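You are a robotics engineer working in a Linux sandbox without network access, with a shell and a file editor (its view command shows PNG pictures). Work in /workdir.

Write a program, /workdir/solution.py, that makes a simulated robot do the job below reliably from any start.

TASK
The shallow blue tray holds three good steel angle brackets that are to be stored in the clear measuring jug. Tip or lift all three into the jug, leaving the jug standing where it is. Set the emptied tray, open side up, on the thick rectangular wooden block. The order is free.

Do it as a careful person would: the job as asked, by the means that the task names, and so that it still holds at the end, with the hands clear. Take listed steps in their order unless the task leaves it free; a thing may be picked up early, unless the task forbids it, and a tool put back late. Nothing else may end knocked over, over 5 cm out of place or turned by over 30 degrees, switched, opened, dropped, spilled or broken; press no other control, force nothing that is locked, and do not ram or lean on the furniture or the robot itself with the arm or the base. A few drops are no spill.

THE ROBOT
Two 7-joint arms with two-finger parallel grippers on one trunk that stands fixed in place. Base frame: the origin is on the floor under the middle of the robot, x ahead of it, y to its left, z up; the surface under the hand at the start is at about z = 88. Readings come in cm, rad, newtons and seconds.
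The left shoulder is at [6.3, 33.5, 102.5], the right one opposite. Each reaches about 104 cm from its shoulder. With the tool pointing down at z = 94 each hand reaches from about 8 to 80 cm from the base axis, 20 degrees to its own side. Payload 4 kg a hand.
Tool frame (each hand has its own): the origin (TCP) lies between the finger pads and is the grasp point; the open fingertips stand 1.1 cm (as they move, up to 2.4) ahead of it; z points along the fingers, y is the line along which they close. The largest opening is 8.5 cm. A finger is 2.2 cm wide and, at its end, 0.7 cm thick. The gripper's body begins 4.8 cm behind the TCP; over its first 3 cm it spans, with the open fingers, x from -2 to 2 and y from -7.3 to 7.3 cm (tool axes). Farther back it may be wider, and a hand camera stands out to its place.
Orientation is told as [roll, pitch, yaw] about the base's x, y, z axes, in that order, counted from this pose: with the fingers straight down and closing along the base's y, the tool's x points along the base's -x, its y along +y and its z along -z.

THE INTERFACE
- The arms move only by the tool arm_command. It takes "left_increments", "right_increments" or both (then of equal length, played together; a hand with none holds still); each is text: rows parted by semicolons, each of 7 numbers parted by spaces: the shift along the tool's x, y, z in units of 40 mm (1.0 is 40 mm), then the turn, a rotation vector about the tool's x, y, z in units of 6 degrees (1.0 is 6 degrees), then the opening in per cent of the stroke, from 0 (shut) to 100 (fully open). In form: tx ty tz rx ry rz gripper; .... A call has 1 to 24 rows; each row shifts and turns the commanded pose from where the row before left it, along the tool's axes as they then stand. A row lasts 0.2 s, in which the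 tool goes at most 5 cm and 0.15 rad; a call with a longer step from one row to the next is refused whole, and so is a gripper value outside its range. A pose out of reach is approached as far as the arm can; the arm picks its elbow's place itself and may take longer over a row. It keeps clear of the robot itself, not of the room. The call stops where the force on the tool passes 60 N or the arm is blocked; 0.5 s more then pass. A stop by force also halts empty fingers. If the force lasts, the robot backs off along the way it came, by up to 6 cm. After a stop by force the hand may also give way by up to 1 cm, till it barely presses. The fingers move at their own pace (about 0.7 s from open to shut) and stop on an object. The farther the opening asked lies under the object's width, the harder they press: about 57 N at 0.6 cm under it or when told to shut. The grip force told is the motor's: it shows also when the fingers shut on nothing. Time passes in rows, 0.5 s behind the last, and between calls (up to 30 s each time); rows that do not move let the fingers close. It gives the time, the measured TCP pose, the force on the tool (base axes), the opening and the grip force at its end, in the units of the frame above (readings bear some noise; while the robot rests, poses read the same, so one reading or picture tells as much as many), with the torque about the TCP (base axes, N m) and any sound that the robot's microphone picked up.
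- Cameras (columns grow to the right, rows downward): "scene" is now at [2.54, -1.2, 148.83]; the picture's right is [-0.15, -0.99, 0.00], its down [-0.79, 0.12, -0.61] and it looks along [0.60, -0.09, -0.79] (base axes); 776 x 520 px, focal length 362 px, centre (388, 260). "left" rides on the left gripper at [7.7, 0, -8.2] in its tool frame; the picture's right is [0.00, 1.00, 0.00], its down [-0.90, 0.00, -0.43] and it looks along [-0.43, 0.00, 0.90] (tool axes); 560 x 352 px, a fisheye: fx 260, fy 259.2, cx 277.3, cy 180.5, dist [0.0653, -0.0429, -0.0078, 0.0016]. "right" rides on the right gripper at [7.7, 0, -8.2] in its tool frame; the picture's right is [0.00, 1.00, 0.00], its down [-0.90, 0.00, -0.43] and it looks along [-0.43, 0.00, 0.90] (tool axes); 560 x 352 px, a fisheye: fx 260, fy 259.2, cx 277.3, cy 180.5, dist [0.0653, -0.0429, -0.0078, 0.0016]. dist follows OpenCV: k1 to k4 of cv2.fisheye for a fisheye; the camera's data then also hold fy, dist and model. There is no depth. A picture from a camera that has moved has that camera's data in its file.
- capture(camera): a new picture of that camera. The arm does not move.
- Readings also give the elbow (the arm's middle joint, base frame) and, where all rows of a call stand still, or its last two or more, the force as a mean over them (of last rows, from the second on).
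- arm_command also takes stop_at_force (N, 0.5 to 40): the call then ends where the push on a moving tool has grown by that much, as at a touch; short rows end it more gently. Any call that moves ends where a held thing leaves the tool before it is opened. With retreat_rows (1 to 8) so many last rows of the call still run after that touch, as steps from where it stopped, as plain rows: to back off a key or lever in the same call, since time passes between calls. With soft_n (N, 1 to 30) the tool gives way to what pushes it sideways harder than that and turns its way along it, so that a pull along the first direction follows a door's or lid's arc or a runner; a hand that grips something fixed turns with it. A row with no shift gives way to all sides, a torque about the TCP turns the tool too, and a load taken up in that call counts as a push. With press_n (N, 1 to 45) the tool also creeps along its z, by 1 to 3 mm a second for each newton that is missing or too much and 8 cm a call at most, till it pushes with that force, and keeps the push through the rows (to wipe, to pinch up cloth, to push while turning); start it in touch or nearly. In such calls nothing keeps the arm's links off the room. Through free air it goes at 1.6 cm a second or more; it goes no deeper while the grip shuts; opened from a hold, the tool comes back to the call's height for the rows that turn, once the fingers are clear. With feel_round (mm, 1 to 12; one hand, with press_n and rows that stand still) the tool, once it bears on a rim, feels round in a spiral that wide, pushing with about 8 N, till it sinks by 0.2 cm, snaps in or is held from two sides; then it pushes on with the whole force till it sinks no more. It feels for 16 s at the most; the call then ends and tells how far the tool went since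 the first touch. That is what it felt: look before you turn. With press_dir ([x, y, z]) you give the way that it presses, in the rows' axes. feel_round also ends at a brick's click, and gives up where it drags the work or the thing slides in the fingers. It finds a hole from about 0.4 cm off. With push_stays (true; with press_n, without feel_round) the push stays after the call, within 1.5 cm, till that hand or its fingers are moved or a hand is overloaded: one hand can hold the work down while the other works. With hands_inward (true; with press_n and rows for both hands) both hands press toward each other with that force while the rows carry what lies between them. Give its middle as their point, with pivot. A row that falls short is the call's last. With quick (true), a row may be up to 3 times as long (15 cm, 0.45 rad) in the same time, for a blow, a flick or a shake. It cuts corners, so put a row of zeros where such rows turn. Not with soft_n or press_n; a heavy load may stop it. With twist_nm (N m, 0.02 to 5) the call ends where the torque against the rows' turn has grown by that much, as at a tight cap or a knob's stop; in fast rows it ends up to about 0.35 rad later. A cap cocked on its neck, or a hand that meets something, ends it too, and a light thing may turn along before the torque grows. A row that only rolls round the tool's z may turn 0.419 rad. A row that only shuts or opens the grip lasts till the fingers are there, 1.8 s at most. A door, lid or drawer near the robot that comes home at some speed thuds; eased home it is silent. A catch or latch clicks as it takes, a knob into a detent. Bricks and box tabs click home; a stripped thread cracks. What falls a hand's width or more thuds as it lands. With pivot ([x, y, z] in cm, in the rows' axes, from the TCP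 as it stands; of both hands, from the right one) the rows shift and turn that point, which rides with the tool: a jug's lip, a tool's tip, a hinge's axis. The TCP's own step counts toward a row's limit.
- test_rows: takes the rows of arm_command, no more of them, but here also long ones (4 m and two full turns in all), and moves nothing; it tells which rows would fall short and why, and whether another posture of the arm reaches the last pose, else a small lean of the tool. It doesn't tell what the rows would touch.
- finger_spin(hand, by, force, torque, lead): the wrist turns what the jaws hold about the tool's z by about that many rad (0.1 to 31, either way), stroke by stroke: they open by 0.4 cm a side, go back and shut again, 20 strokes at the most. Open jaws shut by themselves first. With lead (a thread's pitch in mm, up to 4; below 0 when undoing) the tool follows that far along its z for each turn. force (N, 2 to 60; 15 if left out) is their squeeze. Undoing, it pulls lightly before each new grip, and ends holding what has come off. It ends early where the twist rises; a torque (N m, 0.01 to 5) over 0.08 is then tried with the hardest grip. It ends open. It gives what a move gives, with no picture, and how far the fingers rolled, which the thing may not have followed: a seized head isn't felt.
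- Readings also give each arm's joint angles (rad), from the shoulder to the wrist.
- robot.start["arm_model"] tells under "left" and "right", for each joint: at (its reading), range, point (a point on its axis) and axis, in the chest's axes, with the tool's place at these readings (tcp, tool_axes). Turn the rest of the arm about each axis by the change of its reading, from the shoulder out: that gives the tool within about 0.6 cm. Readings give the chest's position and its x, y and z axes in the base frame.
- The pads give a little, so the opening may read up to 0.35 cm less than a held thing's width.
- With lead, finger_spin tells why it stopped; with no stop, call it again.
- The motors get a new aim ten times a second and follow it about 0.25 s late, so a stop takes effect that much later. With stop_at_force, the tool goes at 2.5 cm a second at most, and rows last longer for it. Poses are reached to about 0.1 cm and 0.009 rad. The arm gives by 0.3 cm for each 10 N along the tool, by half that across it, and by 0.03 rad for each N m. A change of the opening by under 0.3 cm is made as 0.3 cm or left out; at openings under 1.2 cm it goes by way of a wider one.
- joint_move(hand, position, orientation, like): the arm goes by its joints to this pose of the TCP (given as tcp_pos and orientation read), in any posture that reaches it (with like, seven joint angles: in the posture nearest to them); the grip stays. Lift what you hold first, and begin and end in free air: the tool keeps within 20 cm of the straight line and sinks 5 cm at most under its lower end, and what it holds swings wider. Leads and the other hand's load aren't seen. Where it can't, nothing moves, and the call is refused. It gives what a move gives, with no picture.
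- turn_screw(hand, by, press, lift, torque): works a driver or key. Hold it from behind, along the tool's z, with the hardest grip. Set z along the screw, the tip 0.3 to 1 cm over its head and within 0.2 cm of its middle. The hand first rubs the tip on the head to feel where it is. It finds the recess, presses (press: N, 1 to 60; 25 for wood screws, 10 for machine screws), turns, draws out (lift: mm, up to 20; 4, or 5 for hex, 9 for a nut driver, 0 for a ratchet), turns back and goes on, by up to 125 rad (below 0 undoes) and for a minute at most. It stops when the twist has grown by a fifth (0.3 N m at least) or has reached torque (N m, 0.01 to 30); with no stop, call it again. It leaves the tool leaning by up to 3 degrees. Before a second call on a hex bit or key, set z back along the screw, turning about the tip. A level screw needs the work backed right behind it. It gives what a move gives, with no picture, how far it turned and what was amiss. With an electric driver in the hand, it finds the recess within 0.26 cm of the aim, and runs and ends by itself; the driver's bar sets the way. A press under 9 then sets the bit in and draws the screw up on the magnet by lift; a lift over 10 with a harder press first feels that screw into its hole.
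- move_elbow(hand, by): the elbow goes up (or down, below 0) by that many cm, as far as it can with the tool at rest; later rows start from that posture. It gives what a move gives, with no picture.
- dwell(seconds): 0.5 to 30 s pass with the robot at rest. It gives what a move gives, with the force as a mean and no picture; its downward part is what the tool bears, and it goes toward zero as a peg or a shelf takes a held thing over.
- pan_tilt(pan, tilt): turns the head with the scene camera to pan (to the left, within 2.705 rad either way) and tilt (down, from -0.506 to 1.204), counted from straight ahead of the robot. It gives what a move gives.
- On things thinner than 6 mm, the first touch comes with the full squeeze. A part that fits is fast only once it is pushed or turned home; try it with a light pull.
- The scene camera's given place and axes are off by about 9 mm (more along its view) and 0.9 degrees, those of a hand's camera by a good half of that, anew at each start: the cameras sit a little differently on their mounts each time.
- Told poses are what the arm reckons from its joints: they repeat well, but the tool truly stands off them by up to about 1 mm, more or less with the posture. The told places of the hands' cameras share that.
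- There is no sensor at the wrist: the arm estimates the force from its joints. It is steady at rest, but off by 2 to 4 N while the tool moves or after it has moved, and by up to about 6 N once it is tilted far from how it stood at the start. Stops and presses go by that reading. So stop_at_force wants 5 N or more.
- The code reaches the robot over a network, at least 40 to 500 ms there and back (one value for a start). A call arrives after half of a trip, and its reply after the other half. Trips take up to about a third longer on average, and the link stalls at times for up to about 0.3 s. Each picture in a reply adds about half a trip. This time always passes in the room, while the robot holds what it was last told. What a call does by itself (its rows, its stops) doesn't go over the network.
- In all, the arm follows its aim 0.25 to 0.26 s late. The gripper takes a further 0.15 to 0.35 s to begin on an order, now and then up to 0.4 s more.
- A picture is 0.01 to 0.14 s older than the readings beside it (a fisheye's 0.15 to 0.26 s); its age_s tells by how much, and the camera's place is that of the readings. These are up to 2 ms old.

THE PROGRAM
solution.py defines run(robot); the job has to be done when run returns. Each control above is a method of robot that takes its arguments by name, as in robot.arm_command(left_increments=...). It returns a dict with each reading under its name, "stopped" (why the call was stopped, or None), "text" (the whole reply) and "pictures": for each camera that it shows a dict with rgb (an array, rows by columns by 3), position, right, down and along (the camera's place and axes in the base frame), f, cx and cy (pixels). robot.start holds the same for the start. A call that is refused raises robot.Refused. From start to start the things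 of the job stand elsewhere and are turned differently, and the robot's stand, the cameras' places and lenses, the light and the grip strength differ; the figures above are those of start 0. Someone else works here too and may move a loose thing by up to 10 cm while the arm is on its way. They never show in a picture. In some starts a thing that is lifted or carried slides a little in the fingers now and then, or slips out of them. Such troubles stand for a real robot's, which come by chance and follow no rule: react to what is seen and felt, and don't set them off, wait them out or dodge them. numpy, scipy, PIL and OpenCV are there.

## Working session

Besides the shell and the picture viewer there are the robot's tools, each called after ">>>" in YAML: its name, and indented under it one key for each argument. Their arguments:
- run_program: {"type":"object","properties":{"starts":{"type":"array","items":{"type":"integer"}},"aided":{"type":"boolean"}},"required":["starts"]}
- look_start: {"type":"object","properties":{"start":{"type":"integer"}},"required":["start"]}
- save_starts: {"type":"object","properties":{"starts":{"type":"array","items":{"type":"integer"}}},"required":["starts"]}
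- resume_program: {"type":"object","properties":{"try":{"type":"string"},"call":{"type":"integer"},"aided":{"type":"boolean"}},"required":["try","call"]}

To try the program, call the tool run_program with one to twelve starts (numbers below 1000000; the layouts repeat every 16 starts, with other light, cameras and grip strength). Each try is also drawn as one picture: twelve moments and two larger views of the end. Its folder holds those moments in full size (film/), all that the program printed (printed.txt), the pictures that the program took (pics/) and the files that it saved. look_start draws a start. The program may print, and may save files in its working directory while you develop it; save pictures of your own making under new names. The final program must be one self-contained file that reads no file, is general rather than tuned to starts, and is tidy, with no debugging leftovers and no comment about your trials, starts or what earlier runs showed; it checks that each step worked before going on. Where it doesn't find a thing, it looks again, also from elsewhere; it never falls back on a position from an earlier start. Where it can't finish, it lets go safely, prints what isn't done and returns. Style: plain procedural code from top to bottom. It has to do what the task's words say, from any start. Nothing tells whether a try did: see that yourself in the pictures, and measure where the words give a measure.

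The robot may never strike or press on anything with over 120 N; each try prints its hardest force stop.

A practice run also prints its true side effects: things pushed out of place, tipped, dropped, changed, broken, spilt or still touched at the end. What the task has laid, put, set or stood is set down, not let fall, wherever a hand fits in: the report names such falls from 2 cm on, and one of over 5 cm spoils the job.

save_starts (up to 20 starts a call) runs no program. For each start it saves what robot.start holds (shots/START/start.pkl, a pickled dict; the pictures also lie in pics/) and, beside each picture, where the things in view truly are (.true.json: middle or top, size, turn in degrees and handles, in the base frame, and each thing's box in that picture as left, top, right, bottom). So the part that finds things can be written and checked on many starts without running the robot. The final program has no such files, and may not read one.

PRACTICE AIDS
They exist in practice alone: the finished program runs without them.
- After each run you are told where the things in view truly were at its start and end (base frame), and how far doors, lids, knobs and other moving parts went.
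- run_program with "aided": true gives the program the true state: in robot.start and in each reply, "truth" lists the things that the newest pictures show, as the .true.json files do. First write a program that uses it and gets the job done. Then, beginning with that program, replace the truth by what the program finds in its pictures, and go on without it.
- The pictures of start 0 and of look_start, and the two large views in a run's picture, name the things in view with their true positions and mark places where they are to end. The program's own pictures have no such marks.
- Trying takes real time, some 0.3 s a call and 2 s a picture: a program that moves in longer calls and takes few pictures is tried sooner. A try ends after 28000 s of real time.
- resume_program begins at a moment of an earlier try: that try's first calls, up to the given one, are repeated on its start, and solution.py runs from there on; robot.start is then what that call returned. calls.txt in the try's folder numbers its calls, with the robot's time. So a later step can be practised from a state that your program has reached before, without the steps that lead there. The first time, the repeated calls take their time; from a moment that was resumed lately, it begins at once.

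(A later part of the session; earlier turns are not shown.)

```bash
cd /workdir/dev && cat build.sh && wc -l p*.py dbg.py && cat dbg.py && cat p1_motion.py
```

```text
#!/bin/bash
cd /workdir/dev
if [ "$1" = final ]; then cat p1_motion.py p2_camera.py p3_things.py p4_brackets.py p5_plan.py p6_main.py | grep -v '#DBG' > ../solution.py
else cat p1_motion.py p2_camera.py p3_things.py p4_brackets.py p5_plan.py p6_main.py $1 dbg.py > ../solution.py; fi
python -m py_compile ../solution.py && wc -l ../solution.py
  251 p1_motion.py
  153 p2_camera.py
  114 p3_things.py
  162 p4_brackets.py
  162 p5_plan.py
  367 p6_main.py
   50 dbg.py
 1259 total


# ---------------------------------------------------------------- development harness
import pickle, time, traceback
DATA = []
class Spy:
    def __init__(self, robot):
        self.r = robot; self.start = robot.start; self.Refused = robot.Refused; self.last = robot.start; self.seen = {}; self.tag = ''; self.n = 0
        self.truth = robot.start.get('truth', [])
        for c in ('left', 'right', 'scene'):
            self.keep(c, robot.start, 'start')
    def keep(self, c, r, tag):
        cam = dict(r['pictures'][c]); cam.pop('rgb')
        DATA.append(dict(tag=tag, name=c, n=self.n, cam=cam, truth=r.get('truth', []), r={k: v for k, v in self.last.items() if k not in ('pictures', 'truth', 'text', 'arm_model')}))
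        self.truth = r.get('truth', [])
        for t in self.truth:
            if t['name'] in ('hinge tray', 'measuring jug', 'butcher block sample', 'red shop rag', 'voltage pen', 'plug-in outlet tester'):
                old = self.seen.get(t['name'])
                if old is not None and np.linalg.norm(np.array(old['centre'])-t['centre']) > 0.45:
                    print('  #moved', t['name'], old['centre'], old.get('yaw'), '->', t['centre'], t.get('yaw'), t.get('tilt'), 'at', self.last['clock'], tag)
                self.seen[t['name']] = t
    def __getattr__(self, name):
        f = getattr(self.r, name)
        def call(**kw):
            r = f(**kw); self.n += 1
            if 'clock' in r:
                self.last = r
                ex = [l[:150] for l in r['text'].split('\n') if not l.startswith(('left_', 'right_', 'chest', 'head', 'clock', 'left joints', 'right joints'))]
                if ex: print('  #call', self.n, r['clock'], ex, r['left_tcp_pos'], r['right_tcp_pos'])
            if name == 'capture': self.keep(kw['camera'], r, self.tag)
            if name == 'test_rows' and 'short' in r['text']: print('  #test', r['text'][:170])
            return r
        return call
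def _fmt(x):
    if isinstance(x, tuple) and len(x) == 2 and np.shape(x[1]) == (3, 3):
        return '(%s y%.0f t%.0f)' % (np.round(x[0], 2).tolist(), np.degrees(yaw_of(x[1])), np.degrees(tilt_of(x[1])))
    if isinstance(x, (list, tuple)): return '[' + ' '.join(map(_fmt, x)) + ']'
    if isinstance(x, np.ndarray): return str(np.round(x.astype(float), 3).tolist())
    if isinstance(x, (float, np.floating)): return '%.2f' % x
    return str(x)
def note(job, *a):
    print('  %.0f c%d p%d' % (job['reading']['clock'], job['robot'].n, len(DATA)-1), *map(_fmt, a))
_run = run
def run(robot):
    spy = Spy(robot)
    try: _run(spy)
    except Exception: traceback.print_exc(); print(traceback.format_exc())
    finally:
        pickle.dump(DATA, open('data.pkl', 'wb'))
        print('#end', spy.last['clock'], spy.n, 'calls'); print(' '*1500)
"""Lift three angle brackets from the blue tray into the jug, then set the tray on the wooden block.

Lengths are in cm, angles in rad, all in the base frame. A hand's pose is the vector
[x, y, z, yaw, lean x, lean y]; a thing's frame is the pair (middle, axes as columns).
"""
import itertools

import cv2
import numpy as np
from scipy import ndimage
from scipy.spatial.transform import Rotation

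BENCH, BENCH_DEPTH = 88.0, 58.0
TRAY = np.array([11.0, 6.0, 1.0])       # half sizes
TRAY_WALL = 0.3
BLOCK = np.array([10.0, 7.5, 1.9])
SHEET = 0.25                            # a bracket has two legs of 4 x 3 cm, this thick
LEGS = [(np.array([0, 0, SHEET / 2 - 2]), np.array([2, 1.5, SHEET / 2])),
        (np.array([SHEET / 2 - 2, 0, 0]), np.array([SHEET / 2, 1.5, 2]))]
RIM_Z, RIM_R, FOOT_R = BENCH + 14.5, 5.9, 4.8
SHELVES = {"left": [(143.0, 26.0)], "right": [(143.0, 26.0), (120.0, 13.0)]}  # underside, depth from the wall

SIDE = {"left": 1, "right": -1}
UPPER_ARM, FOREARM, WRIST = 42.1, 31.4, 31.0
SPINS = (0.3, 5.9)                      # how far the last joint may be turned from its end
STROKE = 8.5
TIP = 2.4                               # nearly shut fingertips, ahead of the TCP
CAMERA = np.array([7.7, 0.0, -8.2])
TRAVEL_Z = RIM_Z + 7.5
DOWN = np.diag([-1.0, 1.0, -1.0])
UP = np.array([0.0, 0.0, 1.0])
FELL_SHORT = "the arm fell short of its aim"


class Trouble(Exception):
    """A step did not work out."""


# ---------------------------------------------------------------- geometry

def unit(v):
    return v / (np.linalg.norm(v, axis=-1, keepdims=True) + 1e-9)


def wrap(angle, low=-np.pi, span=2 * np.pi):
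    return (angle - low) % span + low


def turned(yaw):
    return Rotation.from_euler("z", yaw).as_matrix()


def yaw_of(axes):
    return np.arctan2(axes[1, 0], axes[0, 0])


def tilt_of(axes):
    return np.arccos(np.clip(axes[2, 2], -1, 1))


def place(frame, points):
    return frame[0] + np.asarray(points) @ frame[1].T


def local(frame, points):
    return (np.asarray(points) - frame[0]) @ frame[1]


def compose(frame, inner):
    return place(frame, inner[0]), frame[1] @ inner[1]


def relative(frame, other):
    return local(frame, other[0]), frame[1].T @ other[1]


def nudged(frame, change):
    return frame[0] + change[:3], Rotation.from_rotvec(change[3:]).as_matrix() @ frame[1]


def corners(half):
    return np.array(list(itertools.product((-1, 1), repeat=3))) * half


def box_distance(points, half):
    out = np.abs(points) - half
    return np.linalg.norm(np.maximum(out, 0), axis=-1) + np.minimum(out.max(-1), 0)


# ---------------------------------------------------------------- poses and moves

def tool_axes(pose):
    return Rotation.from_rotvec([pose[5], -pose[4], 0]).as_matrix() @ turned(pose[3]) @ DOWN


def tool_frame(pose):
    return pose[:3], tool_axes(pose)


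def arm_span(hand, pose):
    """From the shoulder to the wrist."""
    return pose[:3] - WRIST * tool_axes(pose)[:, 2] - [6.3, 33.5 * SIDE[hand], 102.5]


def heading(hand, pose):
    span = arm_span(hand, pose)
    return np.arctan2(span[1], span[0])


def spin(hand, pose):
    """How far the hand is turned from the end of its last joint, where the camera faces the shoulder."""
    return SIDE[hand] * (pose[3] - heading(hand, pose))


def make_pose(hand, position, axes, near_spin=np.pi):
    along = axes[:, 2]
    lean = unit(along[:2]) * np.arccos(np.clip(-along[2], -1, 1))
    upright = Rotation.from_rotvec([-lean[1], lean[0], 0]).as_matrix() @ axes @ DOWN
    pose = np.r_[position, yaw_of(upright), lean]
    pose[3] = heading(hand, pose) + SIDE[hand] * wrap(spin(hand, pose), near_spin - np.pi)
    return pose


def measured_frame(reading, hand):
    axes = Rotation.from_euler("xyz", reading[hand + "_orientation"]).as_matrix() @ DOWN
    return np.array(reading[hand + "_tcp_pos"], float), axes


def pose_now(job, hand):
    reading = job["reading"]
    return make_pose(hand, *measured_frame(reading, hand), np.pi - reading[hand + "_joint angles"][6])


def hand_balls(opening):
    """The hand and wrist as balls in the tool's frame: rows of x, y, z, radius."""
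    gap = opening / 2
    tip = np.sqrt(5.75 ** 2 - (gap - 0.55) ** 2) - 3.3
    half = [(x, gap + r, tip - back, r) for x in (-0.7, 0, 0.7)
            for back, r in ((0.38, 0.38), (1.1, 0.5), (2.0, 0.65), (3.2, 0.75))]
    joint, knuckle = np.array([0, gap + 2.5, tip - 5.1, 0.9]), np.array([0, 5.6 + 0.2 * gap, -6.4 - 0.6 * gap, 0.9])
    half += [joint + (knuckle - joint) * s for s in np.linspace(0, 1, 5)]
    half += [(0.9, gap + 0.8, tip - 4.7, 1.1), (-0.9, gap + 0.8, tip - 4.7, 1.1), (0, 1.2, -7.6, 3.0),
             (5.5, 2.5, -16, 3.0)]
    middle = [(8.2, 0, -9.3, 2.3), (5.5, 0, -11, 1.5), (0, 0, -11.5, 4.0)]
    middle += [(0, 0, -z, 4.5) for z in (15, 19, 23, 27)] + [(0, 0, -WRIST, 5.5)]
    return np.vstack([half, np.array(half) * [1, -1, 1, 1], middle])


def shelf_room(job, hand, pose):
    """The least distance from the wrist to the wall and to the shelves that hang on it."""
    balls = hand_balls(0)[-8:]
    at = place(tool_frame(pose), balls[:, :3])
    from_wall = job["wall"] - at[:, 0]
    rooms = [np.hypot(np.maximum(from_wall - depth, 0), np.maximum(z - at[:, 2], 0)) for z, depth in SHELVES[hand]]
    return (np.min(rooms + [from_wall], axis=0) - balls[:, 3]).min()


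def strain(hand, pose):
    """Over 0 where the arm nears its full length or the wrist its full bend, over 1 beyond them."""
    span = arm_span(hand, pose)
    length = np.linalg.norm(span)
    bow = np.arccos(np.clip((length ** 2 + FOREARM ** 2 - UPPER_ARM ** 2) / (2 * length * FOREARM), -1, 1))
    bend = np.arccos(span @ tool_axes(pose)[:, 2] / length) - bow
    return max((length - 69.0) / 4.0, (bend - 1.8) / 0.22)


def eased(job, hand, pose, held=np.zeros(3)):
    """The pose, leaned about the tool's point `held` till the arm is at ease and clear of the shelves."""
    point = place(tool_frame(pose), held)
    outward = unit(point[:2] - [6.3, 33.5 * SIDE[hand]])
    for lean in np.arange(0, 1.2, 0.04):
        for way in (outward, unit(outward + [2, 0])):
            leaned = np.r_[point, pose[3], pose[4:] + lean * way]
            leaned[:3] -= tool_axes(leaned) @ held
            if strain(hand, leaned) <= 0 and shelf_room(job, hand, leaned) > 2.5:
                return leaned
    raise Trouble("%s is out of the %s hand's reach" % (np.round(point), hand))


def easy_pose(job, hand, point, turn, held=np.zeros(3)):
    """The most upright pose with that spin that has the tool's point `held` at `point`."""
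    pose = np.r_[point, 0, 0, 0].astype(float)
    pose[3] = heading(hand, pose) + SIDE[hand] * turn
    pose[:3] -= tool_axes(pose) @ held
    pose = eased(job, hand, pose, held)
    pose[3] += SIDE[hand] * (np.clip(spin(hand, pose), *SPINS) - spin(hand, pose))
    return pose


def backed(pose, distance):
    """The pose drawn back along the fingers."""
    return np.r_[pose[:3] - distance * tool_axes(pose)[:, 2], pose[3:]]


def raised(job, hand, pose):
    return eased(job, hand, np.r_[pose[:2], max(TRAVEL_Z, pose[2]), pose[3:]])


def path_rows(poses, opening, speed):
    """Rows for arm_command that lead through the poses, easing in and out of each stretch."""
    rows = []
    for a, b in zip(poses, poses[1:]):
        need = max(np.linalg.norm(b[:3] - a[:3]) / (0.2 * speed), np.linalg.norm(b[3:] - a[3:]) / 0.12)
        steps = np.ones(max(1, int(np.ceil(need)))) if need < 3 else np.r_[0.5, np.ones(int(np.ceil(need)) - 1), 0.5]
        chain = [tool_frame(a + (b - a) * s) for s in np.r_[0, np.cumsum(steps) / steps.sum()]]
        for here, there in zip(chain, chain[1:]):
            turn = Rotation.from_matrix(here[1].T @ there[1]).as_rotvec(degrees=True)
            rows.append(np.r_[local(here, there[0]) / 4, turn / 6, min(100, 100 * opening / STROKE)])
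    return rows


def as_text(rows):
    return "; ".join(" ".join("%.4f" % value for value in row) for row in rows)


def move(job, hand, poses, speed=18.0, **guard):
    """Go through the poses with the grip as it is. Returns why the move was stopped, or None."""
    rows = path_rows([pose_now(job, hand)] + list(poses), job["opening"][hand], speed)
    for first in range(0, len(rows), 24):
        job["reading"] = job["robot"].arm_command(**{hand + "_increments": as_text(rows[first:first + 24])}, **guard)
        if job["reading"]["stopped"]:
            return job["reading"]["stopped"]
    if np.linalg.norm(pose_now(job, hand)[:3] - poses[-1][:3]) > 1.0:
        return FELL_SHORT
    return None


def must_move(job, hand, poses, speed=18.0, **guard):
    stopped = move(job, hand, poses, speed, **guard)
    if stopped:
        raise Trouble("%s hand: %s" % (hand, stopped))


def set_grip(job, hand, opening):
    """Open or shut the fingers; returns the opening that they came to."""
    job["opening"][hand] = opening
    row = [0] * 6 + [min(100, 100 * opening / STROKE)]
    job["reading"] = job["robot"].arm_command(**{hand + "_increments": as_text([row])})
    return job["reading"][hand + "_width"]


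def in_reach(job, hand, poses):
    """Ask the robot whether the arm can follow this path from where it is."""
    poses = [pose_now(job, hand)] + list(poses)
    chain = [tool_frame(poses[0])]
    for a, b in zip(poses, poses[1:]):
        parts = int(np.linalg.norm(b[3:] - a[3:]) / 0.8) + 1
        chain += [tool_frame(a + (b - a) * (i + 1) / parts) for i in range(parts)]
    rows = [np.r_[local(here, there[0]) / 4, Rotation.from_matrix(here[1].T @ there[1]).as_rotvec(degrees=True) / 6, 50]
            for here, there in zip(chain, chain[1:])]
    return "fall short" not in job["robot"].test_rows(**{hand + "_increments": as_text(rows)})["text"]
```

```bash
cd /workdir/dev && cat p2_camera.py p3_things.py
```

```text
# ---------------------------------------------------------------- pictures

def as_view(picture, mount):
    """A picture with its camera's frame, corrected by the error of the camera's mount."""
    told = np.array(picture["position"]), np.array([picture[key] for key in ("right", "down", "along")]).T
    return dict(picture, mount=mount, frame=(place(told, mount[:3]), told[1] @ Rotation.from_rotvec(mount[3:]).as_matrix()))


def lens_factor(view, angle):
    return np.polyval(list(view["dist"])[::-1] + [1], angle ** 2)


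def project(view, points):
    x, y, z = np.moveaxis(local(view["frame"], points), -1, 0)
    if view.get("model") == "fisheye":
        aside = np.hypot(x, y) + 1e-9
        angle = np.arctan2(aside, z)
        scale = np.where(angle < 1.1, angle * lens_factor(view, angle) / aside, 1e3)
    else:
        scale = 1 / np.maximum(z, 1e-3)
    return np.stack([view["cx"] + view["f"] * x * scale, view["cy"] + view.get("fy", view["f"]) * y * scale], -1)


def rays(view, pixels):
    flat = (np.asarray(pixels, float) - [view["cx"], view["cy"]]) / [view["f"], view.get("fy", view["f"])]
    aside = np.linalg.norm(flat, axis=-1, keepdims=True)
    angle = np.arctan(aside)
    if view.get("model") == "fisheye":
        for _ in range(8):
            angle = np.minimum(aside / lens_factor(view, angle), 1.3)
    return np.concatenate([unit(flat) * np.sin(angle), np.cos(angle)], -1) @ view["frame"][1].T


def at_height(view, pixels, z):
    eye, way = view["frame"][0], rays(view, pixels)
    return eye + way * (z - eye[2]) / np.minimum(way[..., 2:], -1e-3)


def top_view(view, middle, reach, cell=0.1, z=BENCH):
    """The picture laid onto a level plane; rows run along x, columns along y."""
    origin, steps = np.asarray(middle[:2]) - reach, np.arange(0, 2 * reach, cell)
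    pixels = project(view, np.stack(np.broadcast_arrays(origin[0] + steps[:, None], origin[1] + steps, z), -1))
    pixels = pixels.astype(np.float32)
    rgb = cv2.remap(view["rgb"], pixels, None, cv2.INTER_CUBIC).astype(np.float32)
    seen = cv2.remap(view["free"].astype(np.uint8), pixels, None, cv2.INTER_NEAREST)
    seen = ndimage.minimum_filter(seen, 7).astype(np.float32)
    return {"rgb": rgb, "seen": seen, "origin": origin, "cell": cell, "z": z, "eye": view["frame"][0]}


def cells(top, points):
    """Where points show in a top view."""
    eye = top["eye"]
    onto = eye[:2] + (points[..., :2] - eye[:2]) * ((eye[2] - top["z"]) / (eye[2] - points[..., 2:]))
    return (onto - top["origin"]) / top["cell"]


def sample(image, at, *layer):
    at = np.clip(at + 0.5, 0, image.shape[0] - 1).astype(int)
    return image[(at[..., 0], at[..., 1]) + layer]


def edge_layers(top, faint):
    """For each of 12 directions, how clear an edge runs that way: 0 to 1, and a half at the contrast `faint`."""
    image = cv2.GaussianBlur(np.log(top["rgb"] + 25), (0, 0), 0.8)
    along_x, along_y = np.gradient(image, axis=(0, 1))
    angles = np.arange(12) * np.pi / 12
    across = np.linalg.norm(along_y[..., None] * np.cos(angles) - along_x[..., None] * np.sin(angles), axis=2)
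    clear = np.maximum(across - 1.5 * np.roll(across, 6, -1), 0)
    return (clear / (clear + faint) * top["seen"][..., None]).astype(np.float32)


def direction(run):
    return np.rint(np.arctan2(run[..., 1], run[..., 0]) * 12 / np.pi).astype(int) % 12


def unhidden(rgb, on_hand):
    """The pixels that show the room: not the black fingers, nor the black beyond a fisheye's circle."""
    free = np.ones(rgb.shape[:2], bool)
    if on_hand:
        dark = ndimage.binary_opening(cv2.blur(rgb, (3, 3)).max(-1) < 48, iterations=2)
        labels = ndimage.label(dark)[0]
        free = ~ndimage.maximum_filter(dark & np.isin(labels, np.r_[labels[-3], labels[:, 2], labels[:, -3]]), (9, 25))
    return free


# ---------------------------------------------------------------- the tray

def blueness(rgb):
    return (rgb[..., 2] - rgb[..., 0]) / (rgb.sum(-1) + 30.0)


def tray_outline(view):
    """Sub-pixel places where the largest blue patch borders on wood."""
    rgb = cv2.GaussianBlur(view["rgb"].astype(np.float32), (0, 0), 0.8)
    labels, count = ndimage.label(blueness(rgb) > 0.03)
    strong = np.bincount(labels[(blueness(rgb) > 0.13) & (rgb[..., 2] > 45)], minlength=count + 2)[1:]
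    if strong.max() < 300:
        return np.zeros((0, 2))
    chroma = rgb[..., 2] - rgb[..., 0]
    high, low = ndimage.maximum_filter(chroma, 5), ndimage.minimum_filter(chroma, 5)
    slope = np.stack(np.gradient(chroma)[::-1], -1)
    step = ((high + low) / 2 - chroma) / (np.linalg.norm(slope, axis=-1) + 1e-6)
    patch = (labels == 1 + strong.argmax()) & (blueness(rgb) > 0.11)
    border = ndimage.maximum_filter(patch, 9) & (high > 4) & (low < -22) & view["free"]
    rows, columns = np.nonzero(border & (np.abs(step) < 0.5))
    return (np.c_[columns, rows] + unit(slope[rows, columns]) * step[rows, columns, None])[::2]


def outline_error(view, pixels, frame, half):
    """How many pixels each of these lies outside the outline of a box."""
    to_corners = place(frame, corners(half)) - view["frame"][0]
    normals = unit(np.cross(to_corners[:, None], to_corners[None]))[~np.eye(8, dtype=bool)]
    normals = normals[(normals @ to_corners.T).max(1) < 1e-6]
    return view["f"] * (rays(view, pixels) @ normals.T).max(1, initial=-1)


def solve(errors, spread, scales=(12, 8, 5, 3, 2, 1.5, 1, 0.7, 0.7, 0.7)):
    """The change, each part about as large as its spread, that makes the errors small; outliers are left out."""
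    change, spread = np.zeros(len(spread)), np.array(spread, float)
    for scale in scales:
        error = errors(change * spread)
        slopes = np.array([errors((change + 0.01 * one) * spread) - error for one in np.eye(len(spread))]) / 0.01
        weights = 1 / (scale ** 2 + error ** 2) / 2
        change -= np.linalg.solve(slopes * weights @ slopes.T + np.eye(len(spread)), slopes * weights @ error + change)
    return change * spread, errors(change * spread)


def fit_tray(views, guess, tray_spread, mount_spread=np.zeros(6)):
    """How well the tray's outline fits in its worst view, the tray's frame and the change to the camera's mount."""
    outlines = [tray_outline(view) for view in views]
    if min(map(len, outlines)) < 40:
        return 0, guess, np.zeros(6)

    def errors(change):
        return np.concatenate([outline_error(as_view(view, view["mount"] + change[6:]), outline,
                                             nudged(guess, change[:6]), TRAY) for view, outline in zip(views, outlines)])

    change, left = solve(errors, np.r_[tray_spread, mount_spread])
    shares = [np.mean(np.abs(part) < 1.3) for part in np.split(left, np.cumsum([len(one) for one in outlines])[:-1])]
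    return min(shares), nudged(guess, change[:6]), change[6:]


def find_tray(views, z, tray_spread, mount_spread=np.zeros(6)):
    """As fit_tray, for a tray that lies anywhere in the views at about that height."""
    outline = tray_outline(views[-1])
    if len(outline) < 40:
        return 0, None, np.zeros(6)
    middle, _, angle = cv2.minAreaRect(at_height(views[-1], outline, z + 0.5)[:, :2].astype(np.float32))
    fits = [fit_tray(views, (np.r_[middle, z], turned(np.radians(angle + quarter))), tray_spread, mount_spread)
            for quarter in (0, 90)]
    return max(fits, key=lambda fit: fit[0])


# ---------------------------------------------------------------- the jug

WAYS = np.array([(np.cos(a), np.sin(a)) for a in np.arange(48) * np.pi / 24])


def warmth(top):
    """How strong the wood's colour shows, about 1 on the bare bench; the clear jug pales it."""
    warm = -blueness(cv2.GaussianBlur(top["rgb"], (0, 0), 1.0))
    return np.clip(warm / np.percentile(np.r_[warm[(warm > 0.06) & (top["seen"] > 0)], 0.2], 60), 0, 1.5)


def ring(image, radius):
    """The image on a circle of that many cells round each of its cells."""
    return np.array([np.roll(image, -np.rint(radius * way).astype(int), (0, 1)) for way in WAYS])


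def jug_scores(view, middle, reach, cell):
    """For each place, how clearly the jug's rim and its foot show there."""
    gap = 3.2 * cell
    top = top_view(view, middle, reach, cell, RIM_Z)
    inner, on, outer = (ring(warmth(top), (RIM_R + step) / cell) for step in (-gap, 0, gap))
    rim = (np.clip((np.minimum(inner, outer) - on) / 0.07, -0.2, 1) * ring(top["seen"], RIM_R / cell)).mean(0)
    top = top_view(view, middle, reach, cell, BENCH + 0.4)
    inner, outer = (ring(warmth(top), (FOOT_R + step) / cell) for step in (-gap, gap))
    foot = np.clip((outer - inner) / 0.12, -0.5, 1) * (inner > 0.15) * ring(top["seen"], FOOT_R / cell)
    return ndimage.maximum_filter(rim, 2) + 0.6 * ndimage.maximum_filter(foot.mean(0), 4)


def find_jug(views, middle, reach, cell=0.125):
    """How clear the best match within reach of a place is, and the jug's axis there."""
    edge = int(7 / cell)
    scores = np.mean([jug_scores(view, middle, reach + 7, cell) for view in views], 0)[edge:-edge, edge:-edge]
    return scores.max(), np.asarray(middle[:2]) - reach + cell * np.array(np.unravel_index(scores.argmax(), scores.shape))


def handle_yaw(views, axis):
    """Where the jug's handle points: it shows as a pale bar, and the rim's line bulges opposite it."""
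    yaws = np.arange(90) * np.pi / 45
    arc = np.radians([-15, -9, -3, 3, 9, 15])[:, None]
    ways, bulge = np.c_[-np.cos(arc), np.sin(arc), 0 * arc], 1.1 * np.exp(-(arc / 0.33) ** 2)
    groups = [ways * (RIM_R + out + step) for out in (bulge, 0) for step in (-0.4, 0.4, 0)]
    groups += [[(x, y, -1.3) for x in np.linspace(6.6, 9.2, 6)] for y in (-1.7, 1.7, 0)]
    points = np.array([place((np.r_[axis, RIM_Z], turned(yaw)), groups) for yaw in yaws])
    scores = 0
    for view in views:
        top = top_view(view, axis, 16, 0.1, RIM_Z)
        warm = sample(np.where(top["seen"] > 0, warmth(top), np.nan), cells(top, points)).reshape(90, 3, 3, 6)
        beside = warm[:, :, :2].min(2)
        paler = np.clip((beside - warm[:, :, 2]) / [[0.1], [0.1], [0.25]], 0, 1)
        scores += np.nan_to_num((paler - 0.5 * (beside > 0.4)) * [[1], [-1], [1]]).sum((1, 2))
    return yaws[np.argmax(scores)]


# ---------------------------------------------------------------- the block

def block_layers(view, middle, reach, cell):
    """A top view with its edges and with where the wood is yellower than the bench."""
    top = top_view(view, middle, reach, cell, BENCH + 2 * BLOCK[2])
    hue, strength, _ = cv2.split(cv2.cvtColor(cv2.GaussianBlur(top["rgb"] / 255, (0, 0), 1.5), cv2.COLOR_RGB2HSV))
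    wood = (hue > 12) & (hue < 52) & (strength > 0.17) & (top["seen"] > 0)
    top["seen"] *= ndimage.maximum_filter(blueness(top["rgb"]), 5) < 0.1
    top["yellow"] = np.clip((hue - np.percentile(np.r_[hue[wood], 27], 35) - 1) / 2.5, 0, 1) * wood
    top["edges"] = cv2.GaussianBlur(ndimage.maximum_filter(edge_layers(top, 0.03), (3, 3, 1)), (0, 0), 1)
    return top


def block_scores(tops, poses):
    """How well the block matches the top views at each row of x, y and yaw; what the tray hides is left out."""
    edge = np.array([[(part, 1), (part, -1), (1, part), (-1, part)]
                     for part in (-0.92, -0.8, -0.5, -0.17, 0.17, 0.5, 0.8, 0.92)]).reshape(-1, 2)
    out, edge = np.trunc(edge), edge * BLOCK[:2]
    axes = Rotation.from_euler("z", poses[:, 2]).as_matrix().reshape(-1, 3, 3)[:, :2, :2].transpose(0, 2, 1)

    def at(top, points, z=BENCH + 2 * BLOCK[2]):
        flat = poses[:, None, :2] + points @ axes
        return cells(top, np.concatenate([flat, np.full_like(flat[..., :1], z)], -1))

    def mean_seen(top, where, values):
        seen = sample(top["seen"], where)
        return ((values * seen).sum(1) + 1.5) / (seen.sum(1) + 3)

    total = 0
    for top in tops:
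        within, on, beyond = at(top, np.vstack([edge - 0.6 * out, 0.5 * edge])), at(top, edge), at(top, edge + 0.7 * out)
        outside = np.minimum(sample(top["yellow"], beyond), sample(top["yellow"], at(top, edge + 0.7 * out, BENCH)))
        total += 0.6 * mean_seen(top, within, sample(top["yellow"], within)) * (1 - mean_seen(top, beyond, outside))
        total += 0.5 * mean_seen(top, on, sample(top["edges"], on, direction(out[:, ::-1] @ axes)))
    return total / len(tops)


def find_block(views, middle, reach, cell=0.15):
    """How clear the best match within reach of a place is, and the block's frame there."""
    tops = [block_layers(view, middle, reach + 14, cell) for view in views]
    steps = np.arange(-reach, reach, 1.0)
    poses = np.array(list(itertools.product(middle[0] + steps, middle[1] + steps)))
    yellow = np.mean([sample(cv2.blur(top["yellow"] + 0.7 - 0.7 * top["seen"], (int(8 / cell),) * 2), (poses - top["origin"]) / cell)
                      for top in tops], 0)
    poses = poses[np.argsort(-yellow)[:1500]]
    poses = np.c_[np.repeat(poses, 24, 0), np.tile(np.arange(24) * np.pi / 24, len(poses))]
    chance = np.random.default_rng(0)
    for size in (1, 0.6, 0.4, 0.25, 0.15, 0):
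        scores = np.concatenate([block_scores(tops, part) for part in np.array_split(poses, 12)])
        best = poses[np.argsort(-scores)[:30]]
        poses = np.vstack([best, np.repeat(best, 40, 0) + chance.normal(size=(1200, 3)) * size * [0.7, 0.7, 0.07]])
    return scores.max(), (np.r_[best[0, :2], BENCH + BLOCK[2]], turned(best[0, 2]))


def find_wall(view, tray):
    """The x at which the bench's wood ends behind the tray."""
    top = top_view(view, tray[0] + [35, 0, 0], 30, 0.25)
    wood = np.mean(warmth(top) * top["seen"] > 0.45, axis=1) > 0.5
    return top["origin"][0] + 0.25 * np.max(np.nonzero(wood)[0], initial=0)
```

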